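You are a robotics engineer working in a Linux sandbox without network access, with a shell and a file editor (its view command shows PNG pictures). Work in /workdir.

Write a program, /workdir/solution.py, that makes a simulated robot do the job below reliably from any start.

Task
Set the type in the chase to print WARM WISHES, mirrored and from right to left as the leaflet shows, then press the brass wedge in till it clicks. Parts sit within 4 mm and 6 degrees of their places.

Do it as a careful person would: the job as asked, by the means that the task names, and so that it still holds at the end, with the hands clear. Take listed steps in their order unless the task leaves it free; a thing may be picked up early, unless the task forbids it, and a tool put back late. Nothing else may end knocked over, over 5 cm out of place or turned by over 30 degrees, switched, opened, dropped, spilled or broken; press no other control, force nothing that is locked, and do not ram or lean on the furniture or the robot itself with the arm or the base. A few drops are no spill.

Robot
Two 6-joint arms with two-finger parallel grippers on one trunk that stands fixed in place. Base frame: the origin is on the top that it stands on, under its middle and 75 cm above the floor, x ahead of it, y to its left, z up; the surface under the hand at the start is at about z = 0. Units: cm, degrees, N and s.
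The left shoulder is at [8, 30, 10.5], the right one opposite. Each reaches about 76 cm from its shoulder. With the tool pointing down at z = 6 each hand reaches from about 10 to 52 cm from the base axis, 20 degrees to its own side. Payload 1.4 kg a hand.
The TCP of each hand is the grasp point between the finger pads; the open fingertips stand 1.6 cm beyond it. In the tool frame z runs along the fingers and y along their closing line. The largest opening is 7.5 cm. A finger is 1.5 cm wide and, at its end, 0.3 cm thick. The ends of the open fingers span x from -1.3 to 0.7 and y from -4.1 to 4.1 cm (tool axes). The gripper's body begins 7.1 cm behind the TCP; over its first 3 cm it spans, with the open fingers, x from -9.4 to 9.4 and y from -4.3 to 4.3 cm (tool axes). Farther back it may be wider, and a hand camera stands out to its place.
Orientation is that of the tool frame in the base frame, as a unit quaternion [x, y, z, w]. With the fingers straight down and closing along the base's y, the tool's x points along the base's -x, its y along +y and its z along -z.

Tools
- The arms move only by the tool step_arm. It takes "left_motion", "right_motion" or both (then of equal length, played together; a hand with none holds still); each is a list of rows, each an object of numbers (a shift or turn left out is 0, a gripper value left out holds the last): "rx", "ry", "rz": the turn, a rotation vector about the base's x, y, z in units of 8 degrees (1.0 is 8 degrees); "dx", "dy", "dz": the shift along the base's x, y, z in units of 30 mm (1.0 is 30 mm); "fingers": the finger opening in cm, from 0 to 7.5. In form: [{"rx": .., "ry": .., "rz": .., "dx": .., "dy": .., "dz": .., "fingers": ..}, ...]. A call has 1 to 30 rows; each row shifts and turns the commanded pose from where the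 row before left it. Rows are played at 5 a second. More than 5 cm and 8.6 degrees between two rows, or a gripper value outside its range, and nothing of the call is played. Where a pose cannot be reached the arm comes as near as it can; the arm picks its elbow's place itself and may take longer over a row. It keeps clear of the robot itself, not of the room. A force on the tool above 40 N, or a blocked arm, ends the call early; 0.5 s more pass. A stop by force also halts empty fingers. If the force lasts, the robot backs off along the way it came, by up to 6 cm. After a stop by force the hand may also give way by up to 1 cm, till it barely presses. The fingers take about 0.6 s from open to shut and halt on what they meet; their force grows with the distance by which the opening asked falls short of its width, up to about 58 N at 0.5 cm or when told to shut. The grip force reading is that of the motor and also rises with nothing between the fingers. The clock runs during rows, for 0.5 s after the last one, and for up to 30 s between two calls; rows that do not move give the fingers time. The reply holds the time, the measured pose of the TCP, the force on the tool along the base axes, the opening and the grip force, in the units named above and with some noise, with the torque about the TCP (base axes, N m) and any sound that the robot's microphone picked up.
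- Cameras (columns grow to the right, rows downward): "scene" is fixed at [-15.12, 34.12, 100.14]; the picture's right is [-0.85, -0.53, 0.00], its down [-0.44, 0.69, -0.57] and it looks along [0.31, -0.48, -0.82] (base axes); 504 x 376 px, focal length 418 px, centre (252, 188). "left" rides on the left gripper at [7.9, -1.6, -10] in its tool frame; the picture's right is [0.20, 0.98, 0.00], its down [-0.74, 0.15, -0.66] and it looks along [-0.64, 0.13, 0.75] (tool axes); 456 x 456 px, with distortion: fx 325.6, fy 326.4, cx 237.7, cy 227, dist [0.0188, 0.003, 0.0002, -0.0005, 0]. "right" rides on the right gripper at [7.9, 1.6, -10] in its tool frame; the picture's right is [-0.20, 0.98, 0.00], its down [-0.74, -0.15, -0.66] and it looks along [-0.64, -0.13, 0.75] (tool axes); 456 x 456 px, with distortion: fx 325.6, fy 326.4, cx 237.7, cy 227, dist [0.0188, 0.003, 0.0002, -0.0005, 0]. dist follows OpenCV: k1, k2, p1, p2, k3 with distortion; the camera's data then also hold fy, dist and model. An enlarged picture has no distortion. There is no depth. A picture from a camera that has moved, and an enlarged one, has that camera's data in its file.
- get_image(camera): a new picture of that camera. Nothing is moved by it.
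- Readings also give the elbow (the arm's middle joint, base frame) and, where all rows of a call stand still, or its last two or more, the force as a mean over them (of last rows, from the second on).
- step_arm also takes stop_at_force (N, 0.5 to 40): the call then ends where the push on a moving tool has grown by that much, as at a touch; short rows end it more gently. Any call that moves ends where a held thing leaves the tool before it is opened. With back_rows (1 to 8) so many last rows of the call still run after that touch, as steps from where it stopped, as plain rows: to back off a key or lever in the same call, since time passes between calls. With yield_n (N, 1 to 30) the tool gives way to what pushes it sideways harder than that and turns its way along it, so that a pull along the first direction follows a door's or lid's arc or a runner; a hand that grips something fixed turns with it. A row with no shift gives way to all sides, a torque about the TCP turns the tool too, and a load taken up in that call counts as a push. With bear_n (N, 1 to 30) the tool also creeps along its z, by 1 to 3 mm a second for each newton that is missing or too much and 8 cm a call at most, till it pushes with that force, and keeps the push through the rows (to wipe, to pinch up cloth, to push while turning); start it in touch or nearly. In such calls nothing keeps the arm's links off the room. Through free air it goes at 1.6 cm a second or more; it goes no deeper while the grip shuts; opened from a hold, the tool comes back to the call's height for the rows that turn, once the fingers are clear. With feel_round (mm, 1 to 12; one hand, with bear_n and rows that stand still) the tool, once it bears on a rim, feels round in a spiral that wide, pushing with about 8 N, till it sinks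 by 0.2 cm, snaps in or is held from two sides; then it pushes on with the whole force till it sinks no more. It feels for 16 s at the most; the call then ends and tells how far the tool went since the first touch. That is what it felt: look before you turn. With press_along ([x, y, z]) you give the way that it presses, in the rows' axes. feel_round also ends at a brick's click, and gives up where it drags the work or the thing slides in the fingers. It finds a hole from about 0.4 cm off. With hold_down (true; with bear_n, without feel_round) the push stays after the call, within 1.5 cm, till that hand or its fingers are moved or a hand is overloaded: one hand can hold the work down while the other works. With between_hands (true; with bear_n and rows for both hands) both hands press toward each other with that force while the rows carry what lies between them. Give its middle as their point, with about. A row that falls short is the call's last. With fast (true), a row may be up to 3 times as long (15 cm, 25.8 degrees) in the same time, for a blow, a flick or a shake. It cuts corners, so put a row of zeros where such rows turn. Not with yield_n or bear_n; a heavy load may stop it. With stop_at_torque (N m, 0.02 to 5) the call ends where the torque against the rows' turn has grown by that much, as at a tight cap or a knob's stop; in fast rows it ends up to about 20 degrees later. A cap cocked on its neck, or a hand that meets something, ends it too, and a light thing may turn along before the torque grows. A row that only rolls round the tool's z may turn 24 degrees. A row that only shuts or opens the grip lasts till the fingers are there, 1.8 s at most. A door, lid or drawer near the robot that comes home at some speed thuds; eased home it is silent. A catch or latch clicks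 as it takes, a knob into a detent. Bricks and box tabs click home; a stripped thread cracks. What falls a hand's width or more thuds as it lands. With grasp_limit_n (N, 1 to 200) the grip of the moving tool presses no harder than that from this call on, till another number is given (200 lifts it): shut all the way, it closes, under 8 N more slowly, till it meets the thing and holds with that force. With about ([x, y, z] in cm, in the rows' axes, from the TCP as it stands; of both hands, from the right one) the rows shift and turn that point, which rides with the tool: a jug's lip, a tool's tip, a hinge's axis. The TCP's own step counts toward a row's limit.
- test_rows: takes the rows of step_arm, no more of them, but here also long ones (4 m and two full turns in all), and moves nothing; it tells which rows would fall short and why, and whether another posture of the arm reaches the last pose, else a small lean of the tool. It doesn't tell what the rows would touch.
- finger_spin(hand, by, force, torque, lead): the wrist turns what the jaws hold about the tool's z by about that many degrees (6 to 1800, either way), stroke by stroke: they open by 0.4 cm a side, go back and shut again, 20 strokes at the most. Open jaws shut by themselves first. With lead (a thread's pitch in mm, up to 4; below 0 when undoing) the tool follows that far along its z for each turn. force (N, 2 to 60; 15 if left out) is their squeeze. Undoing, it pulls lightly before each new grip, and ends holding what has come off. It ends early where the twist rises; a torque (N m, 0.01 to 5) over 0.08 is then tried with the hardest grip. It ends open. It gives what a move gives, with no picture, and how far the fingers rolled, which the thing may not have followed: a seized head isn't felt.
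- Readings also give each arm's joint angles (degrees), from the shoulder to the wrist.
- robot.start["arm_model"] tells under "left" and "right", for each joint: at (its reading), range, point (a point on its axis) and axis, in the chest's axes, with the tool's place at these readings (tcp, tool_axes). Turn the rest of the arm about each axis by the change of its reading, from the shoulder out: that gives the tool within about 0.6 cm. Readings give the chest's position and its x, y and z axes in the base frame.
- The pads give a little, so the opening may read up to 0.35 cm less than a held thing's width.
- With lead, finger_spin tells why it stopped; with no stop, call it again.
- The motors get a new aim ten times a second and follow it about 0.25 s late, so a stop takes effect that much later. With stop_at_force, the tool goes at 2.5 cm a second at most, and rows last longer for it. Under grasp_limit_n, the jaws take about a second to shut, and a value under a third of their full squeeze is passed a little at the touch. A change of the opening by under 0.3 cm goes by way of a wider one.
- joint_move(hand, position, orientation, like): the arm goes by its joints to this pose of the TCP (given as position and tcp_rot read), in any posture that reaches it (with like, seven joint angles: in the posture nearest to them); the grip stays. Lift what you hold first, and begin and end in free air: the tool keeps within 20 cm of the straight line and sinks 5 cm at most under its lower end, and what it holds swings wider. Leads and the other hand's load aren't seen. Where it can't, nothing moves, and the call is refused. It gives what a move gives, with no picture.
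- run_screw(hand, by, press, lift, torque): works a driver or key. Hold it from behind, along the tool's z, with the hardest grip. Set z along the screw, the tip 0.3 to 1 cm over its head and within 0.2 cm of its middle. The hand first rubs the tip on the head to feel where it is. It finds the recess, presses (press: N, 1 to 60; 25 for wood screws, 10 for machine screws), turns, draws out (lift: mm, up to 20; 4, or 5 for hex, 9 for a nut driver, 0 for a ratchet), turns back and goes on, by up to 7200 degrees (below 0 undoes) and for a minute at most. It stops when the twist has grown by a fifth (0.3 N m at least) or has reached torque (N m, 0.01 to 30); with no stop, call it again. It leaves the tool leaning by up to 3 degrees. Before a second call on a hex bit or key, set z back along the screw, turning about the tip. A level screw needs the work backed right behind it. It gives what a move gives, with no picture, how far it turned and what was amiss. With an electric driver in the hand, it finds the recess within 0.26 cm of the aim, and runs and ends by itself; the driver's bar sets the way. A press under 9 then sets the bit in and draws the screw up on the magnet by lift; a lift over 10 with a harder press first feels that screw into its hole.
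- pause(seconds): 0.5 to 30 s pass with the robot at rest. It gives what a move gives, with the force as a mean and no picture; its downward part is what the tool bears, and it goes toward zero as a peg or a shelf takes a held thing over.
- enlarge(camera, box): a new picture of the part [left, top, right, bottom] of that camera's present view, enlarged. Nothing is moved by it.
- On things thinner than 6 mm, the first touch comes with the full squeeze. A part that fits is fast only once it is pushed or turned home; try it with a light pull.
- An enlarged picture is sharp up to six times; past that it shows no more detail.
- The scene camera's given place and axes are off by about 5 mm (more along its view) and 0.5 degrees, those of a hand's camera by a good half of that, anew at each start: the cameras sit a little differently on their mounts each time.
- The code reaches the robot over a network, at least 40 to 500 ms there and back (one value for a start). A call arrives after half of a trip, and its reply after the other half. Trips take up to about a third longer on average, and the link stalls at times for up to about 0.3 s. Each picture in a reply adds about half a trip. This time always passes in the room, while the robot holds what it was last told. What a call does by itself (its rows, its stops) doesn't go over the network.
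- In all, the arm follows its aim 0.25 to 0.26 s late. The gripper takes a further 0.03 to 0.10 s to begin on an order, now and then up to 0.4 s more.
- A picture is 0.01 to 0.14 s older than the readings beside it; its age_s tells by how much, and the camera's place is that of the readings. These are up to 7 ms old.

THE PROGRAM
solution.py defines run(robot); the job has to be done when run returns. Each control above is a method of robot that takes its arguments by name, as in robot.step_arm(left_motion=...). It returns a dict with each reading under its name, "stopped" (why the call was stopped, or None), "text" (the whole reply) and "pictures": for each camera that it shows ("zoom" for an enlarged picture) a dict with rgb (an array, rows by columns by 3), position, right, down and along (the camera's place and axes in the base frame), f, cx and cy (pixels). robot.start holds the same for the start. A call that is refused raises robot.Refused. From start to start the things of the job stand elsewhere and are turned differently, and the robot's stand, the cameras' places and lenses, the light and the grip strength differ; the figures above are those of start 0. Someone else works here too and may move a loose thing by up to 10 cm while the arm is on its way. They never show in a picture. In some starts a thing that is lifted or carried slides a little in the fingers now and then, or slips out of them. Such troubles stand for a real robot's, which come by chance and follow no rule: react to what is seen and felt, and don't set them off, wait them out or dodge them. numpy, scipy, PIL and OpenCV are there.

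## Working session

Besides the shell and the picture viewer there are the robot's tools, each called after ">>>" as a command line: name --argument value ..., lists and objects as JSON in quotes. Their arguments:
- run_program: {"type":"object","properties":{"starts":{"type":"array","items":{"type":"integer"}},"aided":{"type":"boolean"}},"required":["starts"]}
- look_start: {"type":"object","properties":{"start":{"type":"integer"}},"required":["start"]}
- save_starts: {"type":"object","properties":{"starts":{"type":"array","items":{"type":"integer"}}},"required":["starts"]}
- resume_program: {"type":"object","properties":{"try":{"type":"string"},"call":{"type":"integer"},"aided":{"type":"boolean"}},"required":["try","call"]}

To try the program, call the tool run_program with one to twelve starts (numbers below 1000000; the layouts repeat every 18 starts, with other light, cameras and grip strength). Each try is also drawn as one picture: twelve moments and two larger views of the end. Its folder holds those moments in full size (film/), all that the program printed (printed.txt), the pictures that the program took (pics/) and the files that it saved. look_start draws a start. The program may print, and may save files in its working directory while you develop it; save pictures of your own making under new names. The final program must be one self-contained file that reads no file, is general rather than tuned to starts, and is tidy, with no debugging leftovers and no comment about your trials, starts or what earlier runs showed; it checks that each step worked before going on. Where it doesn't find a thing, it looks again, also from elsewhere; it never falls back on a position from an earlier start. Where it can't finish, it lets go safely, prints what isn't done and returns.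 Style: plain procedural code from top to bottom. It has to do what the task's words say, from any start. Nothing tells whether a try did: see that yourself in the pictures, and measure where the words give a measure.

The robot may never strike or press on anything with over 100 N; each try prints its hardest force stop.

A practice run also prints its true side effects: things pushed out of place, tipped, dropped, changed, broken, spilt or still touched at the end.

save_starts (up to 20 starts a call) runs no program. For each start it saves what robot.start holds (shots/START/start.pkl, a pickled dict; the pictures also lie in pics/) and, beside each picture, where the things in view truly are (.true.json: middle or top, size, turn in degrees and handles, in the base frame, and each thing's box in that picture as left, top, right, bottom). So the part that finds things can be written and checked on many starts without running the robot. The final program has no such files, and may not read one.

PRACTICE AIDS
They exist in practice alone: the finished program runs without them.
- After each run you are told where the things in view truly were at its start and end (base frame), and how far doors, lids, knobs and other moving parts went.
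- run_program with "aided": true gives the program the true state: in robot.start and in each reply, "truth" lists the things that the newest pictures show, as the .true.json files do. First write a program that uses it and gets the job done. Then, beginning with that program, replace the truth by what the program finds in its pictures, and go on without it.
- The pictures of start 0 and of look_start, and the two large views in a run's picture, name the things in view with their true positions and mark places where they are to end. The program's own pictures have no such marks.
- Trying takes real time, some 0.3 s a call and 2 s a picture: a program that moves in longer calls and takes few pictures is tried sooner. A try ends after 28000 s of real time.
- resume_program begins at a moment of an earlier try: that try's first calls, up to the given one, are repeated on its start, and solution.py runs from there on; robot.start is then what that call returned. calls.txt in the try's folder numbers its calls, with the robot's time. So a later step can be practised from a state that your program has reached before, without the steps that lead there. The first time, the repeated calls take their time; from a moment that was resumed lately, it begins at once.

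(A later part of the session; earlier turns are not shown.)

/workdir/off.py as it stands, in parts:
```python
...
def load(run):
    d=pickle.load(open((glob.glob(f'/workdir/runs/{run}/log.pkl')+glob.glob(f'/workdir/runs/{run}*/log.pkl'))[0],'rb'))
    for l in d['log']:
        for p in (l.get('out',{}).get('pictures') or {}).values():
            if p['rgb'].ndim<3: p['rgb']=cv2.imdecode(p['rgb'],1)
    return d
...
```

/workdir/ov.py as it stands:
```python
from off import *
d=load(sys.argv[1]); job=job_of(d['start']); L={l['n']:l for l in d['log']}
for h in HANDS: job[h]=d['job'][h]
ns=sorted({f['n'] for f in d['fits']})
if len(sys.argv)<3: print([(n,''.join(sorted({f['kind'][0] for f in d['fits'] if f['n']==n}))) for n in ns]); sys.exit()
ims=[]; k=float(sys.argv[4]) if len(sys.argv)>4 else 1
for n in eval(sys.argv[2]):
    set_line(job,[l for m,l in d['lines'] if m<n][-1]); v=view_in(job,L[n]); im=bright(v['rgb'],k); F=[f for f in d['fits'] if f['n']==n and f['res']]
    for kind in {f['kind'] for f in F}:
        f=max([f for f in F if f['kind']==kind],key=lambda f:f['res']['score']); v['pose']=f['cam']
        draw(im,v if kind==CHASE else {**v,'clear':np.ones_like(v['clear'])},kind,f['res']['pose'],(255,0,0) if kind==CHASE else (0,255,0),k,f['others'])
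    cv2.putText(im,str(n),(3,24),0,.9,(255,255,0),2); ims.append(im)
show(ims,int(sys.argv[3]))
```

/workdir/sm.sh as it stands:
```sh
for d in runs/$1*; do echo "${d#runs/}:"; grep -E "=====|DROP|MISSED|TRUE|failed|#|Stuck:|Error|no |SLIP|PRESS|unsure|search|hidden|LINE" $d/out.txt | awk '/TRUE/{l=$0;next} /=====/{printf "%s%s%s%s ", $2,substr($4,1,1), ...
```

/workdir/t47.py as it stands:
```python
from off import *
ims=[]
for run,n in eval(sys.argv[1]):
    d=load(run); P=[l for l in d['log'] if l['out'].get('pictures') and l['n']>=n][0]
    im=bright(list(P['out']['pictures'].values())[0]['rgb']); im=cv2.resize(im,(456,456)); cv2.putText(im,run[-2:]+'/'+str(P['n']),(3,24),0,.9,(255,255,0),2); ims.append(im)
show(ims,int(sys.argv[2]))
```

>>> run_program --starts '[156,161,157,159,148,146,149,154]' --aided true

```text
start 156: the program ran to its end; ended at 917 s after 709 calls; force stops 1, the hardest at 40 N; side effects: none; picture: runs/033_start156/film.png
truly, at the start (base frame, cm): type chase middle [29.6, -2.9, 0.9], turned -86.0 degrees; letter w block middle [3.9, 8.7, 1.2], turned 117.0 degrees; letter a block middle [11.9, -10.2, 1.2], turned -140.0 degrees; letter r block middle [18.4, -3.7, 1.2], turned 98.0 degrees; letter m block middle [40.9, -8.5, 1.4], turned 21.0 degrees; snowflake block middle [20.3, 6.6, 1.2], turned 55.0 degrees; letter w block middle [18.0, -9.4, 1.2], turned -76.0 degrees; letter i block middle [43.5, 24.4, 1.2], turned 91.0 degrees; letter s block middle [13.6, -16.2, 1.2], turned -4.0 degrees; letter h block middle [13.8, 5.8, 1.2], turned -21.0 degrees; letter e block middle [42.1, 35.0, 1.2], turned 33.0 degrees; letter s block middle [43.7, -24.7, 1.2], turned -1.0 degrees; brass wedge middle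 [37.6, 3.2, 1.6], turned -91.0 degrees; letter o block middle [35.5, 21.5, 1.6], turned -96.0 degrees; letter t block middle [29.5, -28.5, 1.6], turned -88.0 degrees; red type tray middle [29.5, -28.5, 0.4], turned -90.0 degrees
truly, at the end (base frame, cm): type chase middle [29.6, -2.9, 0.9], turned -86.0 degrees; letter w block middle [30.2, -12.7, 2.0], turned -86.0 degrees; letter a block middle [30.1, -10.4, 2.0], turned -86.0 degrees; letter r block middle [30.0, -8.6, 2.0], turned -86.0 degrees; letter m block middle [29.8, -6.6, 2.0], turned -86.0 degrees; snowflake block middle [29.7, -4.3, 2.0], turned 94.0 degrees; letter w block middle [29.5, -2.0, 2.0], turned -86.0 degrees; letter i block middle [29.4, -0.2, 2.0], turned -86.0 degrees; letter s block middle [29.3, 1.0, 2.0], turned -86.0 degrees; letter h block middle [29.2, 2.6, 2.0], turned -86.0 degrees; letter e block middle [29.1, 4.2, 2.0], turned -86.0 degrees; letter s block middle [29.0, 5.7, 2.0], turned -86.0 degrees; brass wedge middle [28.9, 7.4, 2.4], turned -87.0 degrees; letter o block middle [35.5, 21.5, 1.6], turned -96.0 degrees; printed proof card middle [40.6, -10.5, 0.1], turned -82.0 degrees; round album tag middle [44.5, 44.0, 1.8], turned -86.0 degrees
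The line is set and the wedge has clicked home.
1112

start 161: the program ran to its end; ended at 969 s after 657 calls; force stops 0; side effects: none; picture: runs/033_start161/film.png
truly, at the start (base frame, cm): type chase middle [20.5, -1.5, 0.9], turned -44.0 degrees; letter w block middle [51.6, 26.8, 1.2], turned 138.0 degrees; letter a block middle [26.3, -25.5, 1.6], turned 108.0 degrees; letter r block middle [42.1, 7.1, 1.2], turned 17.0 degrees; letter m block middle [13.4, -21.9, 1.2], turned -103.0 degrees; snowflake block middle [47.0, 18.8, 1.2], turned -58.0 degrees; letter w block middle [22.9, -18.1, 1.2], turned -103.0 degrees; letter i block middle [24.7, 38.7, 1.2], turned 90.0 degrees; letter s block middle [36.3, -34.8, 1.6], turned -94.0 degrees; letter h block middle [41.1, -16.9, 1.3], turned 125.0 degrees; letter e block middle [42.4, 13.8, 1.2], turned 71.0 degrees; letter s block middle [37.6, -12.2, 1.4], turned 102.0 degrees; brass wedge middle [36.5, 5.1, 1.6], turned 97.0 degrees; letter o block middle [35.5, 21.5, 1.6], turned -96.0 degrees; letter t block middle [30.8, -30.7, 1.6], turned -91.0 degrees; red type tray middle [30.8, -30.7, 0.4], turned -93.0 degrees
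truly, at the end (base frame, cm): type chase middle [20.5, -1.5, 0.9], turned -44.0 degrees; letter w block middle [19.9, -0.9, 2.0], turned -44.0 degrees; letter a block middle [25.9, -6.8, 2.0], turned -44.0 degrees; letter r block middle [24.6, -5.5, 2.0], turned -44.0 degrees; letter m block middle [23.2, -4.1, 2.0], turned -44.0 degrees; snowflake block middle [21.6, -2.5, 2.0], turned -44.0 degrees; letter w block middle [27.6, -8.3, 2.0], turned -44.0 degrees; letter i block middle [18.6, 0.3, 2.0], turned 136.0 degrees; letter s block middle [14.3, 4.6, 2.0], turned -44.0 degrees; letter h block middle [16.6, 2.4, 2.0], turned -44.0 degrees; letter e block middle [15.4, 3.5, 2.0], turned -45.0 degrees; letter s block middle [17.8, 1.2, 2.0], turned -44.0 degrees; brass wedge middle [13.1, 5.7, 2.4], turned 136.0 degrees; letter t block middle [30.8, -30.7, 1.6], turned -91.0 degrees; red type tray middle [30.8, -30.7, 0.4], turned -93.0 degrees; letter o block middle [35.5, 21.5, 1.6], turned -96.0 degrees
The line is set and the wedge has clicked home.
1173

start 157: the program ran to its end; ended at 820 s after 631 calls; force stops 0; side effects: none; picture: runs/033_start157/film.png
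truly, at the start (base frame, cm): type chase middle [18.8, -47.8, 0.9], turned 173.0 degrees; letter w block middle [15.1, -30.3, 1.2], turned -77.0 degrees; letter a block middle [15.6, -57.8, 1.2], turned -86.0 degrees; letter r block middle [13.1, -16.0, 1.2], turned -97.0 degrees; snowflake block middle [43.6, -37.5, 1.2], turned 116.0 degrees; letter w block middle [37.6, -57.1, 1.2], turned -5.0 degrees; letter i block middle [31.9, -6.5, 1.2], turned 92.0 degrees; letter s block middle [31.0, -37.0, 1.2], turned 177.0 degrees; letter h block middle [28.0, -56.6, 1.2], turned 45.0 degrees; letter e block middle [38.0, -33.3, 1.2], turned -146.0 degrees; letter s block middle [42.3, -68.8, 1.2], turned -8.0 degrees; brass wedge middle [42.7, -30.7, 1.6], turned -10.0 degrees; blue album page middle [44.5, 35.0, 2.0], turned -89.0 degrees; page rest middle [44.5, 35.0, 0.7], turned -90.0 degrees; teal album cover middle [44.5, 19.5, 2.3], turned -91.0 degrees; letter o block middle [35.5, -18.5, 1.6], turned -96.0 degrees
truly, at the end (base frame, cm): type chase middle [18.8, -47.8, 0.9], turned 173.0 degrees; letter w block middle [9.1, -46.7, 2.0], turned 173.0 degrees; letter a block middle [11.3, -47.0, 2.0], turned 173.0 degrees; letter r block middle [13.1, -47.2, 2.0], turned 173.0 degrees; letter m block middle [15.1, -47.4, 2.0], turned 173.0 degrees; snowflake block middle [17.3, -47.7, 2.0], turned 173.0 degrees; letter w block middle [19.7, -47.9, 2.0], turned 173.0 degrees; letter i block middle [21.4, -48.2, 2.0], turned -7.0 degrees; letter s block middle [22.7, -48.3, 2.0], turned 173.0 degrees; letter h block middle [24.3, -48.5, 2.0], turned 173.0 degrees; letter e block middle [25.9, -48.6, 2.0], turned 173.0 degrees; letter s block middle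 [27.3, -48.8, 2.0], turned 173.0 degrees; brass wedge middle [29.1, -49.0, 2.4], turned -7.0 degrees; thumb nut middle [22.5, 21.5, 0.7], turned -90.0 degrees; thumb nut middle [28.5, 21.5, 0.7], turned -90.0 degrees; album back board middle [27.0, 35.0, 3.8], turned -90.0 degrees
The line is set and the wedge has clicked home.
1058

start 159: the program ran to its end; ended at 1049 s after 810 calls; force stops 0; side effects: none; picture: runs/033_start159/film.png
truly, at the start (base frame, cm): type chase middle [27.9, -12.3, 0.9], turned -88.0 degrees; letter w block middle [36.2, -5.4, 1.2], turned -27.0 degrees; letter a block middle [18.2, -3.6, 1.2], turned -123.0 degrees; letter r block middle [43.2, 13.1, 1.2], turned -31.0 degrees; letter m block middle [40.3, -22.9, 1.4], turned 2.0 degrees; snowflake block middle [31.5, 15.8, 1.6], turned -134.0 degrees; letter w block middle [36.8, -35.7, 1.6], turned 155.0 degrees; letter i block middle [38.2, 23.5, 1.2], turned 105.0 degrees; letter s block middle [11.7, -41.3, 1.2], turned 103.0 degrees; letter h block middle [39.2, -30.0, 1.6], turned 156.0 degrees; letter e block middle [41.4, -5.8, 1.2], turned -34.0 degrees; brass wedge middle [45.3, -9.1, 0.7], turned -130.0 degrees; round album tag middle [44.5, 34.0, 1.8], turned -86.0 degrees; paper leaf spray middle [31.0, 32.5, 1.1], turned -90.0 degrees; leaf rest middle [31.0, 32.5, 0.4], turned -90.0 degrees; letter t block middle [32.4, -36.6, 1.6], turned -84.0 degrees
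truly, at the end (base frame, cm): type chase middle [27.9, -12.3, 0.9], turned -88.0 degrees; letter w block middle [28.1, -22.1, 2.0], turned -88.0 degrees; letter a block middle [28.1, -19.8, 2.0], turned -88.0 degrees; letter r block middle [28.1, -18.0, 2.0], turned -88.0 degrees; letter m block middle [28.0, -16.0, 2.0], turned -88.0 degrees; snowflake block middle [27.9, -13.7, 2.0], turned 92.0 degrees; letter w block middle [27.9, -11.4, 2.0], turned -88.0 degrees; letter i block middle [27.8, -9.6, 2.0], turned 92.0 degrees; letter s block middle [27.7, -3.5, 2.0], turned -88.0 degrees; letter h block middle [27.8, -6.7, 2.0], turned -88.0 degrees; letter e block middle [27.6, -5.1, 2.0], turned -88.0 degrees; letter s block middle [27.8, -8.4, 2.0], turned -88.0 degrees; brass wedge middle [27.6, -1.9, 2.4], turned 91.0 degrees; printed proof card middle [41.3, -17.1, 0.1], turned -113.0 degrees; type leaflet middle [58.5, -8.8, 13.3], turned -91.0 degrees; paper leaf spray middle [31.0, 32.5, 1.1], turned -90.0 degrees
Not seen in place: W A R
1319

start 148: the program ran to its end; ended at 836 s after 705 calls; force stops 0; side effects: none; picture: runs/033_start148/film.png
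truly, at the start (base frame, cm): type chase middle [23.0, -3.0, 0.9], turned -85.0 degrees; letter w block middle [43.5, -4.4, 1.4], turned 64.0 degrees; letter a block middle [43.2, -32.9, 1.2], turned -175.0 degrees; letter r block middle [47.2, 23.8, 1.2], turned 73.0 degrees; letter m block middle [16.4, -36.4, 1.2], turned -144.0 degrees; snowflake block middle [35.6, 36.9, 1.2], turned 167.0 degrees; letter w block middle [35.5, -32.6, 1.6], turned -111.0 degrees; letter i block middle [15.7, 15.6, 1.2], turned 66.0 degrees; letter s block middle [35.8, -9.9, 1.2], turned 122.0 degrees; letter h block middle [36.1, 2.2, 1.2], turned -92.0 degrees; letter e block middle [44.0, 31.7, 1.2], turned 111.0 degrees; letter s block middle [13.1, -29.5, 1.2], turned 16.0 degrees; brass wedge middle [40.3, 8.5, 1.6], turned -76.0 degrees; letter o block middle [35.5, 21.5, 1.6], turned -96.0 degrees; letter t block middle [28.5, -28.2, 1.6], turned -95.0 degrees; red type tray middle [28.5, -28.2, 0.4], turned -97.0 degrees
truly, at the end (base frame, cm): type chase middle [23.0, -3.0, 0.9], turned -85.0 degrees; letter w block middle [22.9, -2.1, 2.0], turned -85.0 degrees; letter a block middle [23.7, -10.6, 2.0], turned -85.0 degrees; letter r block middle [23.5, -8.7, 2.0], turned -85.0 degrees; letter m block middle [23.3, -6.7, 2.0], turned -85.0 degrees; snowflake block middle [23.1, -4.5, 2.0], turned 95.0 degrees; letter w block middle [23.9, -12.8, 2.0], turned -85.0 degrees; letter i block middle [22.7, -0.4, 2.0], turned 95.0 degrees; letter s block middle [22.6, 0.8, 2.0], turned -85.0 degrees; letter h block middle [22.4, 2.5, 2.0], turned -85.0 degrees; letter e block middle [22.3, 4.1, 2.0], turned -85.0 degrees; letter s block middle [22.2, 5.5, 2.0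], turned -85.0 degrees; brass wedge middle [22.0, 7.3, 2.4], turned -86.0 degrees; letter t block middle [28.5, -28.2, 1.6], turned -95.0 degrees; red type tray middle [28.5, -28.2, 0.4], turned -97.0 degrees; letter n block middle [23.5, 21.5, 1.6], turned -94.0 degrees
The line is set and the wedge has clicked home.
1023

start 146: the program ran to its end; ended at 1233 s after 786 calls; force stops 0; side effects: none; picture: runs/033_start146/film.png
truly, at the start (base frame, cm): type chase middle [30.4, -25.9, 1.0], turned -2.0 degrees; letter w block middle [51.6, 1.1, 1.2], turned 108.0 degrees; letter a block middle [23.4, -44.5, 1.6], turned -35.0 degrees; letter r block middle [34.0, 8.4, 1.2], turned -112.0 degrees; letter m block middle [35.4, -53.0, 1.6], turned -81.0 degrees; snowflake block middle [26.3, -10.0, 1.2], turned -46.0 degrees; letter w block middle [27.4, -34.6, 1.2], turned -89.0 degrees; letter i block middle [44.3, -16.9, 1.2], turned 12.0 degrees; letter s block middle [32.5, -36.5, 1.2], turned 158.0 degrees; letter h block middle [46.6, -52.3, 1.2], turned 52.0 degrees; letter e block middle [24.5, 15.7, 0.7], turned 76.0 degrees; letter s block middle [10.8, -49.1, 1.2], turned 152.0 degrees; brass wedge middle [34.4, -15.1, 1.6], turned -136.0 degrees; round album tag middle [44.5, 24.0, 1.8], turned -86.0 degrees; printed proof card middle [40.7, -27.4, 0.1], turned -91.0 degrees; snowflake stud middle [32.8, 29.5, 0.4], turned -90.0 degrees
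truly, at the end (base frame, cm): type chase middle [30.5, -26.0, 1.0], turned -2.0 degrees; letter w block middle [40.3, -26.4, 2.1], turned -2.0 degrees; letter a block middle [38.0, -26.3, 2.1], turned -2.0 degrees; letter r block middle [36.2, -26.2, 2.1], turned -2.0 degrees; letter m block middle [34.2, -26.1, 2.1], turned -2.0 degrees; snowflake block middle [31.9, -26.1, 2.1], turned 178.0 degrees; letter w block middle [29.6, -26.0, 2.1], turned -2.0 degrees; letter i block middle [27.8, -25.9, 2.0], turned -2.0 degrees; letter s block middle [26.6, -25.9, 2.0], turned -2.0 degrees; letter h block middle [24.9, -25.8, 2.0], turned -2.0 degrees; letter e block middle [23.3, -25.7, 2.0], turned -1.0 degrees; letter s block middle [21.8, -25.7, 2.0], turned -3.0 degrees; brass wedge middle [20.1, -25.6, 2.4], turned 178.0 degrees; printed proof card middle [40.7, -27.5, 0.1], turned -91.0 degrees; type leaflet middle [58.2, -25.9, 13.3], turned -90.0 degrees; paper leaf spray middle [31.0, 22.5, 1.1], turned -90.0 degrees
The line is set and the wedge has clicked home.
1365

start 149: the program ran to its end; ended at 904 s after 688 calls; force stops 0; side effects: none; picture: runs/033_start149/film.png
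truly, at the start (base frame, cm): type chase middle [17.5, -18.7, 0.9], turned 89.0 degrees; letter w block middle [22.7, 20.3, 1.2], turned -65.0 degrees; letter a block middle [39.0, -34.8, 1.2], turned 10.0 degrees; letter r block middle [32.8, -1.8, 1.6], turned -53.0 degrees; letter m block middle [29.1, -24.7, 1.2], turned -79.0 degrees; snowflake block middle [31.7, -10.3, 1.2], turned -28.0 degrees; letter i block middle [26.2, -18.0, 1.2], turned 49.0 degrees; letter s block middle [30.7, -18.0, 1.2], turned 124.0 degrees; letter h block middle [3.5, -48.2, 1.2], turned 67.0 degrees; letter e block middle [10.7, -2.8, 1.2], turned -159.0 degrees; letter s block middle [28.5, -30.1, 1.2], turned -155.0 degrees; brass wedge middle [25.4, -8.9, 1.6], turned -77.0 degrees; round album tag middle [39.5, 29.0, 1.8], turned -86.0 degrees; type leaflet middle [52.8, -23.7, 13.3], turned -88.0 degrees; printed proof card middle [35.5, -23.0, 0.1], turned -93.0 degrees; teal album cover middle [39.5, 44.5, 2.3], turned -91.0 degrees
truly, at the end (base frame, cm): type chase middle [17.5, -18.7, 0.9], turned 89.0 degrees; letter w block middle [17.7, -8.9, 2.0], turned 89.0 degrees; letter a block middle [17.7, -11.2, 2.0], turned 89.0 degrees; letter r block middle [17.6, -13.0, 2.0], turned 89.0 degrees; letter m block middle [17.6, -15.0, 2.0], turned 89.0 degrees; snowflake block middle [17.6, -17.3, 2.0], turned -91.0 degrees; letter w block middle [17.5, -19.6, 2.0], turned 89.0 degrees; letter s block middle [17.4, -22.6, 2.0], turned 89.0 degrees; letter h block middle [17.4, -24.3, 2.0], turned 89.0 degrees; letter e block middle [17.3, -25.9, 2.0], turned 89.0 degrees; letter s block middle [17.3, -27.4, 2.0], turned 88.0 degrees; brass wedge middle [17.3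, -29.1, 2.4], turned 89.0 degrees; paper leaf spray middle [26.0, 27.5, 1.1], turned -90.0 degrees; leaf rest middle [26.0, 27.5, 0.4], turned -90.0 degrees; paper rose middle [16.5, 28.0, 0.8], turned -90.0 degrees; round album tag middle [39.5, 29.0, 1.8], turned -86.0 degrees
The line is set and the wedge has clicked home.
1129

start 154: the program ran to its end; ended at 903 s after 775 calls; force stops 0; side effects: none; picture: runs/033_start154/film.png
truly, at the start (base frame, cm): type chase middle [26.5, -3.8, 0.9], turned -87.0 degrees; letter w block middle [48.1, 30.1, 1.2], turned 146.0 degrees; letter a block middle [37.7, -14.8, 1.3], turned 33.0 degrees; letter r block middle [14.2, 3.7, 1.2], turned 130.0 degrees; letter m block middle [13.0, -2.3, 1.2], turned -121.0 degrees; snowflake block middle [10.1, 12.8, 1.2], turned 45.0 degrees; letter w block middle [31.4, -39.4, 1.2], turned -125.0 degrees; letter i block middle [14.3, -17.7, 1.2], turned -33.0 degrees; letter s block middle [45.2, -29.7, 1.2], turned -177.0 degrees; letter h block middle [43.4, -23.7, 1.2], turned 115.0 degrees; letter e block middle [34.4, 5.0, 1.2], turned 135.0 degrees; letter s block middle [34.3, -1.8, 1.2], turned 178.0 degrees; brass wedge middle [41.0, 2.4, 1.6], turned 139.0 degrees; letter o block middle [35.5, 21.5, 1.6], turned -96.0 degrees; letter t block middle [29.5, -28.5, 1.6], turned -88.0 degrees; red type tray middle [29.5, -28.5, 0.4], turned -90.0 degrees
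truly, at the end (base frame, cm): type chase middle [26.5, -3.8, 0.9], turned -87.0 degrees; letter w block middle [26.5, -2.9, 2.0], turned -87.0 degrees; letter a block middle [26.8, -11.4, 2.0], turned -87.0 degrees; letter r block middle [26.8, -9.5, 2.0], turned -87.0 degrees; letter m block middle [26.7, -7.5, 2.0], turned -87.0 degrees; snowflake block middle [26.6, -5.3, 2.0], turned 93.0 degrees; letter w block middle [26.9, -13.6, 2.0], turned -87.0 degrees; letter i block middle [26.4, -1.2, 2.0], turned 93.0 degrees; letter s block middle [26.1, 4.8, 2.0], turned -88.0 degrees; letter h block middle [26.2, 1.7, 2.0], turned -87.0 degrees; letter e block middle [26.1, 3.3, 2.0], turned -86.0 degrees; letter s block middle [26.3, 0.1, 2.0], turned -87.0 degrees; brass wedge middle [26.0, 6.5, 2.4], turned 92.0 degrees; letter o block middle [35.5, 21.5, 1.6], turned -96.0 degrees; green type tray middle [29.5, 21.5, 0.4], turned -90.0 degrees; printed proof card middle [40.6, -7.9, 0.1], turned -93.0 degrees
The line is set and the wedge has clicked home.
1108
```

```bash
cd /workdir && cp -r src src_033 && sh sm.sh 033 | sed 's/{ HELD PRESS[^}]*}/HP/' | cut -c1-520
```

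```text
033_start146:
Wl43>put Wr14 Ar-12>put Ar0 Rl0>put Rr0 Mr43>put Mr0 *r0 Wr14 Ir26 Sr0>put Sr0 Hr14>put Hr0>put Hr0 uuuEl-31>put Er0 suusSr-24>put Sr-12 wedger-12 SNAP 
TRUE chase [30.5, -26.0, 1.0] -2.0:  W(9.8) A(7.5) R(5.7) M(3.7) *(1.4,y-180) W(-0.9) I(-2.7,1.9) S(-3.9,1.9) H(-5.6,1.9) E(-7.2,1.9,y1) S(-8.7,1.9,y-1) wedge(-10.4,2.3,y-180)
033_start148:
Wr-12 Ar14 Rl26>put Rr0 Mr0 s*l14 Wr26>put Wl14 Ir14 Sr14 Hl14 El0>put El0 Sl36>put Sl0 wedgel14 SNAP HP 
TRUE chase [23.0, -3.0, 0.9] -85.0:  W(-0.9) A(7.6) R(5.7) M(3.7) *(1.5,y-180) W(9.8) I(-2.6,y-180) S(-3.8) H(-5.5) E(-7.1) S(-8.5) wedge(-10.3,2.4,y-1)
033_start149:
Wl0>put Wr0 Ar26>put Ar0 Rr0 Mr0 *r-12 usssWr43>put Wr0>put Wr0 Ir0 Sr-12 Hr0>put Hr-12 Er0 Sr14 wedger-24 SNAP 
TRUE chase [17.5, -18.7, 0.9] 89.0:  W(9.8) A(7.5) R(5.7) M(3.7) *(1.4,y-180) W(-0.9) I(-2.7) S(-3.9) H(-5.6) E(-7.2) S(-8.7,y-1) wedge(-10.4,2.4)
033_start154:
Wr-24>put Wr0 Ar0>put Ar0 Rr0>put Rr0 Mr0 *r14 uuuuuuWl14>put Wr0 Ir-12>put Ir0 Sr14 Hr-12>put Hl0 El0>put El0 Sr0>put Sl0 wedgel26 SNAP HP 
TRUE chase [26.5, -3.8, 0.9] -87.0:  W(-0.9) A(7.6) R(5.7) M(3.7) *(1.5,y-180) W(9.8) I(-2.6,y-180) S(-8.6,y-1) H(-5.5) E(-7.1,y1) S(-3.9) wedge(-10.3,2.4,y179)
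033_start156:
Wr0 Ar0 Rr0>put Rr0 Mr0>put Mr0 *r14 Wl14 uuusIl0 Sr-12>put Sl0 Hl0 El14 Sr0>put Sl0 wedgel14 SNAP HP { # 699 step_arm stopped in row 1 (left hand): the force on the tool passed its limit at 40 N (the readings are} 
TRUE chase [29.6, -2.9, 0.9] -86.0:  W(9.8) A(7.5) R(5.7) M(3.7) *(1.4,y-180) W(-0.9) I(-2.7) S(-3.9) H(-5.5) E(-7.1) S(-8.6) wedge(-10.3,2.4,y-1)
033_start157:
uWr-31>put Wr0 Ar0 Rr-12 uuuusuMr26 *r26 Wr0>put Wr0 Ir0 Sr26>put Sr0 PICK Sr0 Hr0 Er0 Sr0 wedger14 SNAP HP 
TRUE chase [18.8, -47.8, 0.9] 173.0:  W(9.8) A(7.5) R(5.7) M(3.7) *(1.5) W(-0.9) I(-2.6,y-180) S(-3.9) H(-5.5) E(-7.1) S(-8.6) wedge(-10.4,2.4,y-180)
033_start159:
Wr0 Ar0 Rl26 Mr0>put Mr0 *l14 uuWr-31>put PICK Wr26 Il14 usSr0 Hr14 Er0 Sr0>put Sr0 wedger43>put { # 612 step_arm stopped in row 7 (right hand): the held thing left the tool; the commanded pose is now the mea} { SLIPPED [ 36.08 -11.87 0. ]} uwedgel43>put wedgel-31>put wedger-31>put PICK wedgel43>put wedger-31>put wedgel-31>put wedger0 SNAP HP 
TRUE chase [27.9, -12.3, 0.9] -88.0:  W(9.8) A(7.5) R(5.7) M(3.7) *(1.4,y-180) W(-0.9) I(-2.7,y-180) S(-8.8) H(-5.6) E(-7.2) S(-3.9) wedge(-10.4,2.4,y179)
033_start161:
Wr0 Ar0 Rl14 Mr-24>put Mr0 uuu*l14 Wl14>put Wl0 Il-12>put Ir0 Sr0 Hr14 El0 Sr-12 wedgel0 SNAP HP 
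TRUE chase [20.5, -1.5, 0.9] -44.0:  W(-0.8) A(7.6) R(5.7) M(3.7) *(1.5) W(9.8) I(-2.6,y-180) S(-8.7) H(-5.5) E(-7.1,y-1) S(-3.8) wedge(-10.3,2.4,y-180)
```

```bash
cd /workdir && grep -n -B14 -A12 -i "#.*force" runs/033_start156/out.txt | cut -c1-190 | head -60; echo ------; tail -24 runs/033_start159/out.txt | cut -c1-190
```

```text
591-      steer [ 0.11 -0.   -0.09 -0.29 -0.39  0.33] [-1.  0. -2.]
592-      steer [ 0.09  0.02 -0.01 -0.16 -0.14 -0.06] [-1.  0. -2.]
593-      steer [ 0.1   0.01 -0.01 -0.14 -0.15 -0.14] [ 1. -0. -2.]
594-   load sight 0.50 body 0.87 ink 0.00 score 4.14 [-0.04  0.03 -0.16  0.61 -0.53 -0.27] False
595-   chase 0.2 sight 0.39 body 0.77 ink 0.58 score 20.20 [-0.01  0.01 -0.02  0.03  0.1  -0.09]
596-      steer [ 0.46 -0.02  0.09 -0.29 -0.36 -0.  ] [ 1. -0. -2.]
597-      steer [ 0.37  0.05  0.12 -0.13 -0.21  0.02] [ 0. -2. -2.]
598-      steer [ 0.37  0.07  0.14 -0.04 -0.77 -0.3 ] [ 2. -3.  0.]
599-      steer [ 0.02  0.07  0.34 -0.04 -0.77 -0.3 ] [ 2. -3.  0.]
600-      steer [ 0.02  0.08  0.31  0.17 -0.7   0.05] [ 2. -4.  2.]
601-      steer [ 0.08  0.1   0.04  0.07 -0.2  -0.2 ] [-0.  0.  1.]
602-      final [ 0.08  0.1   0.04  0.07 -0.2  -0.2 ] [-0.  0.  1.]
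603-   # 698 step_arm None ['heard: snap']
604-   HELD PRESS [ 0.09  0.08 -0.23  0.15 -0.29 -0.2 ] [ 0. -2. 11.] ['heard: snap']
605:   # 699 step_arm stopped in row 1 (left hand): the force on the tool passed its limit at 40 N (the readings are from after the stop); the commanded pose is now the measured one []
606-TRUE chase [29.6, -2.9, 0.9] -86.0:  W(9.8,-0.1,2.0,y0,t0) A(7.5,-0.0,2.0,y0,t0) R(5.7,0.0,2.0,y0,t0) M(3.7,-0.1,2.0,y0,t0) *(1.4,0.0,2.0,y-180,t0) W(-0.9,-0.0,2.0,y0,t0) I(-2.7,-0.0,2.0
607-   chase 2 sight 1.00 body 0.76 ink 0.50 score 47.99 [-0.11  0.05  0.1   0.11  0.01 -0.04]
608-   seat sight 0.76 body 0.57 ink 0.88 score 5.03 [-0.19 -0.03  0.04 -0.25  1.41  0.12]
609-   seat like 0.9009321692734902
610-   seat sight 0.73 body 0.66 ink 0.94 score 5.80 [-0.05 -0.02  0.03 -0.15  1.24  0.  ]
611-   seat like 0.891993497026895
612-   seat sight 0.63 body 0.87 ink 0.92 score 6.45 [ 0.08  0.02  0.12 -0.1  -0.9  -0.18]
613-   seat like 0.8575818683642105
614-   chase 2 sight 0.45 body 0.64 ink 0.59 score 17.21 [ 0.15 -0.04  0.07 -0.07  0.09 -0.41]
615-   seat sight 0.74 body 0.74 ink 0.71 score 5.86 [-0.21 -0.03 -0.02 -1.24  1.65 -0.13]
616-   seat like 0.877869606714321
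617-   seat sight 0.84 body 0.83 ink 0.84 score 10.95 [-0.18 -0.07  0.1  -2.6  -0.45 -0.13]
------
   seat like 0.8773057658277117
   seat sight 0.88 body 0.80 ink 0.83 score 10.62 [ 0.21 -0.01  0.4   2.    1.47 -0.21]
   seat like 0.862500655296409
   seat sight 0.79 body 0.77 ink 0.73 score 4.92 [ 0.12  0.02  0.17  0.82  0.95 -0.52]
   seat like 0.8244936667350384
   seat sight 0.77 body 0.68 ink 0.85 score 5.49 [ 0.08  0.05  0.11  0.72  0.76 -0.17]
   seat like 0.8346915979683441
   chase 2 sight 0.75 body 0.74 ink 0.72 score 40.07 [-0.46 -0.1  -0.31  0.34 -0.33 -0.1 ]
   seat sight 0.97 body 0.57 ink 0.45 score 1.10 [-0.14 -0.    0.38  2.03 -0.64 -0.69]
   seat like 0.332599939312487
   seat sight 0.85 body 0.69 ink 0.16 score 0.14 [ 0.18  0.03  0.29  2.31 -0.36 -0.03]
   seat like -0.045435024045868216
   seat sight 0.86 body 0.55 ink 0.37 score -0.35 [-0.12  0.    0.35  1.97 -0.34  0.05]
   seat like 0.38478838547965727
   seat sight 0.57 body 0.49 ink 0.68 score 2.48 [ 0.47 -0.07 -0.22  0.44 -0.25  0.47]
   seat like 0.7611403983637017
   chase 2 sight 0.74 body 0.71 ink 0.72 score 34.73 [-0.16 -0.08  0.   -0.01 -0.01  0.22]
   seat sight 0.98 body 0.55 ink 0.42 score -0.04 [-0.1   0.    0.44  2.51 -1.09 -0.43]
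   seat like 0.3367104287569158
   seat sight 0.84 body 0.59 ink 0.15 score -1.56 [-0.05  0.01  0.43  2.59  0.12 -0.35]
   seat like 0.011937104821865663
   seat sight 0.86 body 0.55 ink 0.36 score -0.38 [-0.09  0.    0.32  1.98 -0.62 -0.16]
   seat like 0.3600790742499518
TRUE chase [27.9, -12.3, 0.9] -88.0:  W(9.8,-0.1,2.0,y0,t0) A(7.5,-0.1,2.0,y0,t0) R(5.7,0.0,2.0,y0,t0) M(3.7,-0.0,2.0,y0,t0) *(1.4,-0.0,2.0,y-180,t0) W(-0.9,0.0,2.0,y0,t0) I(-2.7,-0.0,2.0,y-
```

```bash
cd /workdir && python - <<'E'
import pickle, numpy as np
L=pickle.load(open('runs/033_start156/log.pkl','rb'))['log']
for l in L:
    if 696<=l['n']<=702:
        o=l['out']; a=l['args']
        print(l['n'], l['call'], {k:(v if not isinstance(v,list) or len(v)<4 and not isinstance(v[0],dict) else (len(v), v[0].get('fingers'))) for k,v in a.items()}, o.get('left_position'), o.get('left_ft_force'), o.get('left_gripper_width'), o.get('left_grasp_force'), o.get('stopped'))
L=pickle.load(open('runs/033_start159/log.pkl','rb'))['log']
print([l['n'] for l in L if l['out'].get('pictures') and l['call']=='enlarge'][-8:])
E
grep -n -B8 -A3 "PICK\|pick failed" runs/033_start159/out.txt | cut -c1-170 | head -40
```

```text
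696 step_arm {'left_motion': (1, None)} [29.08, 7.46, 4.39] [1.9, -3.7, 1.7] 2.53 53.8 None
697 step_arm {'left_motion': (1, None)} [29.1, 7.37, 4.12] [-0.5, 0.1, 0.9] 2.54 53.8 None
698 step_arm {'left_motion': (14, None), 'bear_n': 10, 'press_along': [0, 0, -1]} [29.08, 7.36, 3.85] [0.1, -2.5, 11.3] 2.53 53.9 None
699 step_arm {'left_motion': (3, 3.6)} [28.97, 7.4, 3.63] [-0.1, -0.3, 0.1] 3.64 0.0 stopped in row 1 (left hand): the force on the tool passed its limit at 40 N (the readings are from after the stop); the commanded pose is now the measured one
700 step_arm {'left_motion': (7, None)} [28.93, 7.64, 9.28] [-3.5, 2.9, -2.7] 3.64 0.0 None
701 step_arm {'left_motion': (3, 7.5)} [28.94, 7.63, 9.31] [0.3, 0.3, -1.6] 7.52 0.0 None
702 step_arm {'left_motion': (4, 7.5)} [29.26, 4.78, 11.72] [-4.1, 7.3, -2.7] 7.52 0.2 None
[768, 776, 788, 792, 802, 804, 806, 808]
248-   seat sight 0.79 body 0.95 ink 0.66 score 8.50 [ 0.01 -0.01 -0.08 -0.39 -0.12  0.13]
249-   seat like 0.8940564658999608
250-TRUE chase [27.9, -12.3, 0.9] -88.0:  W(9.8,-0.1,2.0,y0,t0) A(7.5,-0.1,2.0,y0,t0) R(5.7,0.0,2.0,y0,t0) M(3.7,-0.0,2.0,y0,t0) *(1.4,-0.0,2.0,y-180,t0)
251-   examine unsure R [ 37.97 -29.44   1.65] 4.7451849509395645 0
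252-   examine unsure wedge [ 34.47 -34.3    1.68] 3.961327989661611 0
253-===== W 285 right -31 LOOSE cam -1.0 face 0 [ 36.03 -36.02   1.66] (array([13., -3.]), 0) 349
254-   sight W sight 1.00 body 0.81 ink 0.81 like 0.85 score 10.76 tan 0.64 brass 0.00 [-0.01  0.18 -0.01  1.48 -0.69  0.15]
255-   sight W sight 1.00 body 0.33 ink 0.00 like -0.00 score -10.55 tan 0.00 brass 0.00 [-0.07  0.05  0.1  -0.9  -0.37  2.72]
256:   pick failed
257-===== W 297 right 26  cam 1.0 face 0 [ 35.97 -38.76   1.7 ] True 362
258-   sight W sight 1.00 body 0.84 ink 0.59 like 0.83 score 9.24 tan 0.77 brass 0.00 [ 0.28 -0.3  -0.02  0.07 -0.55  0.04]
259-   sight W sight 1.00 body 0.83 ink 0.48 like 0.78 score 7.17 tan 0.77 brass 0.00 [-0.03 -0.04 -0.02 -0.2  -0.33 -0.03]
--
571-   sight wedge sight 1.00 body 0.85 ink 0.00 like 0.00 score 7.78 tan 0.99 brass 0.82 [-0.12  0.01  0.18 -0.24 -0.89  0.65]
572-   at [ 0.03 -0.04  0.    0.05  0.22 -0.31]
573-   closed 2.53 50.8
574-   load sight 0.58 body 0.71 ink 0.00 score 2.92 [-0.02 -0.01 -0.1   0.2  -0.79 -0.23] False
575-   put [-0.05  0.07 -0.1   0.45  0.25  0.17] [ 0. -0.  1.]
576-===== wedge 669 right -31  cam 1.0 face 2 [ 36.05 -11.32   0.73] (array([18.68, -6.81]), 0) 821
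577-   sight wedge sight 1.00 body 0.83 ink 0.00 like 0.00 score 6.12 tan 0.30 brass 0.14 [-0.65  0.12 -0.37  0.41  3.58 -0.59]
578-   sight wider wedge sight 1.00 body 0.87 ink 0.00 like 0.00 score 7.01 tan 0.30 brass 0.14 [-0.64  0.13 -0.36  1.38  3.51 -1.19]
579:   pick failed
580-===== wedge 679 left 43  cam 1.0 face 1 [ 35.59 -11.25   0.83] (array([ 18.81, -11.5 ]), 0) 846
581-   sight wedge sight 1.00 body 0.76 ink 0.00 like 0.00 score 5.77 tan 1.00 brass 1.00 [ 0.34 -0.19 -0.08 -0.38 -0.28  0.6 ]
582-   sight wedge sight 1.00 body 0.77 ink 0.00 like 0.00 score 5.84 tan 0.99 brass 0.94 [ 0.17 -0.42 -0.02  1.5   0.59  0.71]
```

```bash
cd /workdir && python t47.py "[('033_start159',n) for n in (804,806,808)]" 3 && sed -n 520,640p runs/033_start159/out.txt | grep -E "=====|put|closed|failed|SLIP|#" | cut -c1-170
```

```text
===== wedge 596 right 43  cam 1.0 face 1 [45.18 -9.74  1.16] (array([ 36.  , -11.19]), 0) 702
   closed 2.52 50.8
   # 612 step_arm stopped in row 7 (right hand): the held thing left the tool; the commanded pose is now the measured one []
   SLIPPED [ 36.08 -11.87   0.  ]
===== wedge 618 left 43  cam -1.0 face 2 [34.66 -9.29  0.86] (array([ 18.81, -11.5 ]), 0) 740
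   closed 2.51 51.4
   put [-0.16  0.03 -0.55  0.2   1.36 -0.1 ] [1. 6. 2.]
   not seen where it was put
===== wedge 647 left -31  cam -1.0 face 5 [ 19.32 -11.27   2.02] (array([36.  , -9.44]), 2) 788
   closed 2.53 50.8
   put [-0.05  0.07 -0.1   0.45  0.25  0.17] [ 0. -0.  1.]
===== wedge 669 right -31  cam 1.0 face 2 [ 36.05 -11.32   0.73] (array([18.68, -6.81]), 0) 821
   pick failed
===== wedge 679 left 43  cam 1.0 face 1 [ 35.59 -11.25   0.83] (array([ 18.81, -11.5 ]), 0) 846
   closed 2.54 50.7
   put [-0.01  0.01  0.07 -0.35 -0.02  0.04] [-1.  2.  1.]
===== wedge 705 right -31  cam 1.0 face 5 [ 19.06 -11.48   2.13] (array([17.15, -2.78]), 1) 888
   closed 2.52 50.9
   put [-0.27 -0.36 -0.4  -1.07  0.47  0.24] [-2. -0.  4.]
===== wedge 729 left -31  cam 1.0 face 2 [18.84 -1.51  1.12] (array([19.31, -8.32]), 0) 936
   closed 2.51 50.9
   put [ 0.06  0.11 -0.14  0.14  0.05 -0.11] [ 2. -1.  1.]
===== wedge 753 right 0  cam 1.0 face 0 [19.17 -8.36  1.82] True 975
   closed 2.54 51.2
```

View /workdir/pics/a.png

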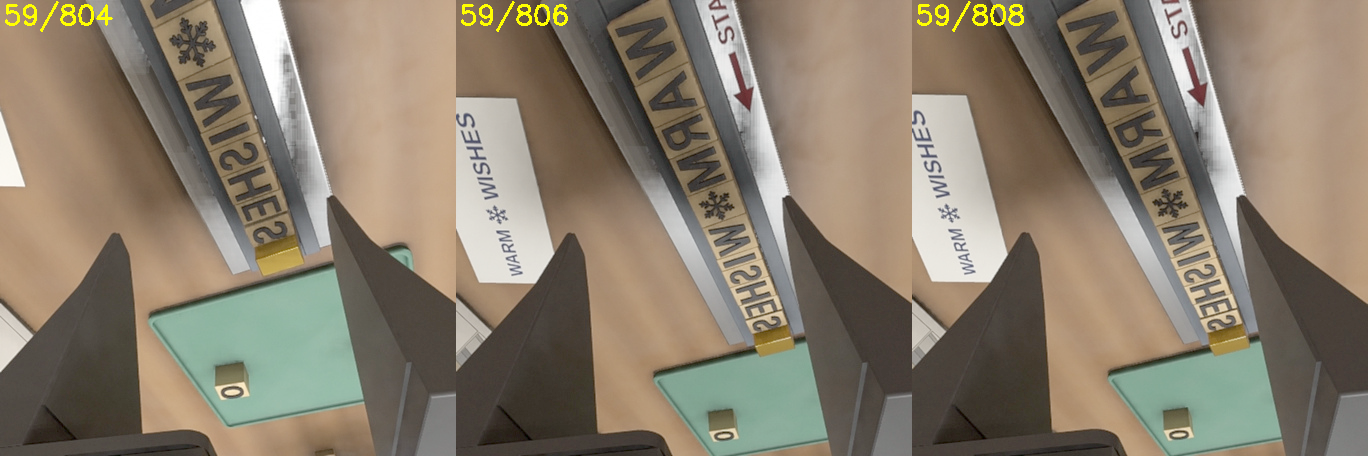

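```bash
cd /workdir && python - <<'E'
import pickle, numpy as np, glob
for d in sorted(glob.glob('runs/03[123]_start*')):
    try: L=pickle.load(open(d+'/log.pkl','rb'))['log']
    except Exception as e: continue
    for i,l in enumerate(L):
        if 'bear_n' in l['args']:
            h='left' if 'left_motion' in l['args'] else 'right'
            b=[x for x in L[:i] if x['call']=='step_arm'][-1]['out']; o=l['out']; n=L[i+1]['out']
            print(d[5:], 'z',b[h+'_position'][2], o[h+'_position'][2], n[h+'_position'][2], 'Fz', b[h+'_ft_force'][2], o[h+'_ft_force'][2], n[h+'_ft_force'][2], 'w', o[h+'_gripper_width'], 'snap' in o['text'], bool(n['stopped']))
E
python ov.py 033_start159 "[806,808]" 2
```

```text
031_start114 z 3.99 3.85 3.92 Fz 2.2 10.7 -1.0 w 2.56 True False
031_start131 z 4.34 4.23 3.9 Fz 9.2 12.1 1.9 w 2.53 True False
031_start99 z 3.88 3.7 3.29 Fz 1.6 10.7 7.7 w 2.53 True False
032_start126 z 4.29 4.06 3.55 Fz -2.2 11.9 4.4 w 2.53 True False
032_start127 z 5.29 4.82 4.32 Fz -1.2 10.5 7.4 w 2.54 True False
032_start129 z 4.71 4.49 4.62 Fz -0.8 11.0 0.7 w 2.56 True False
032_start133 z 4.51 4.34 3.86 Fz 1.1 9.0 4.8 w 2.51 True False
032_start134 z 4.35 4.16 4.21 Fz 1.6 10.2 1.3 w 2.52 True False
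032_start136 z 3.49 3.35 3.06 Fz 1.1 11.7 8.5 w 2.55 True False
032_start140 z 4.32 4.11 4.22 Fz 0.3 8.5 -0.5 w 2.52 True False
032_start142 z 4.67 4.41 4.49 Fz -0.3 8.7 1.7 w 2.55 True False
033_start148 z 4.26 4.01 3.46 Fz 3.5 10.8 7.4 w 2.54 True False
033_start154 z 3.74 3.43 3.08 Fz 2.6 10.5 7.8 w 2.56 True False
033_start156 z 4.12 3.85 3.63 Fz 0.9 11.3 0.1 w 2.53 True True
033_start157 z 4.31 4.08 4.13 Fz -0.3 11.2 0.2 w 2.56 True False
033_start159 z 4.27 4.08 3.65 Fz 2.0 10.2 6.2 w 2.54 True False
033_start161 z 4.53 4.39 3.8 Fz 3.6 10.1 6.1 w 2.54 True False
```

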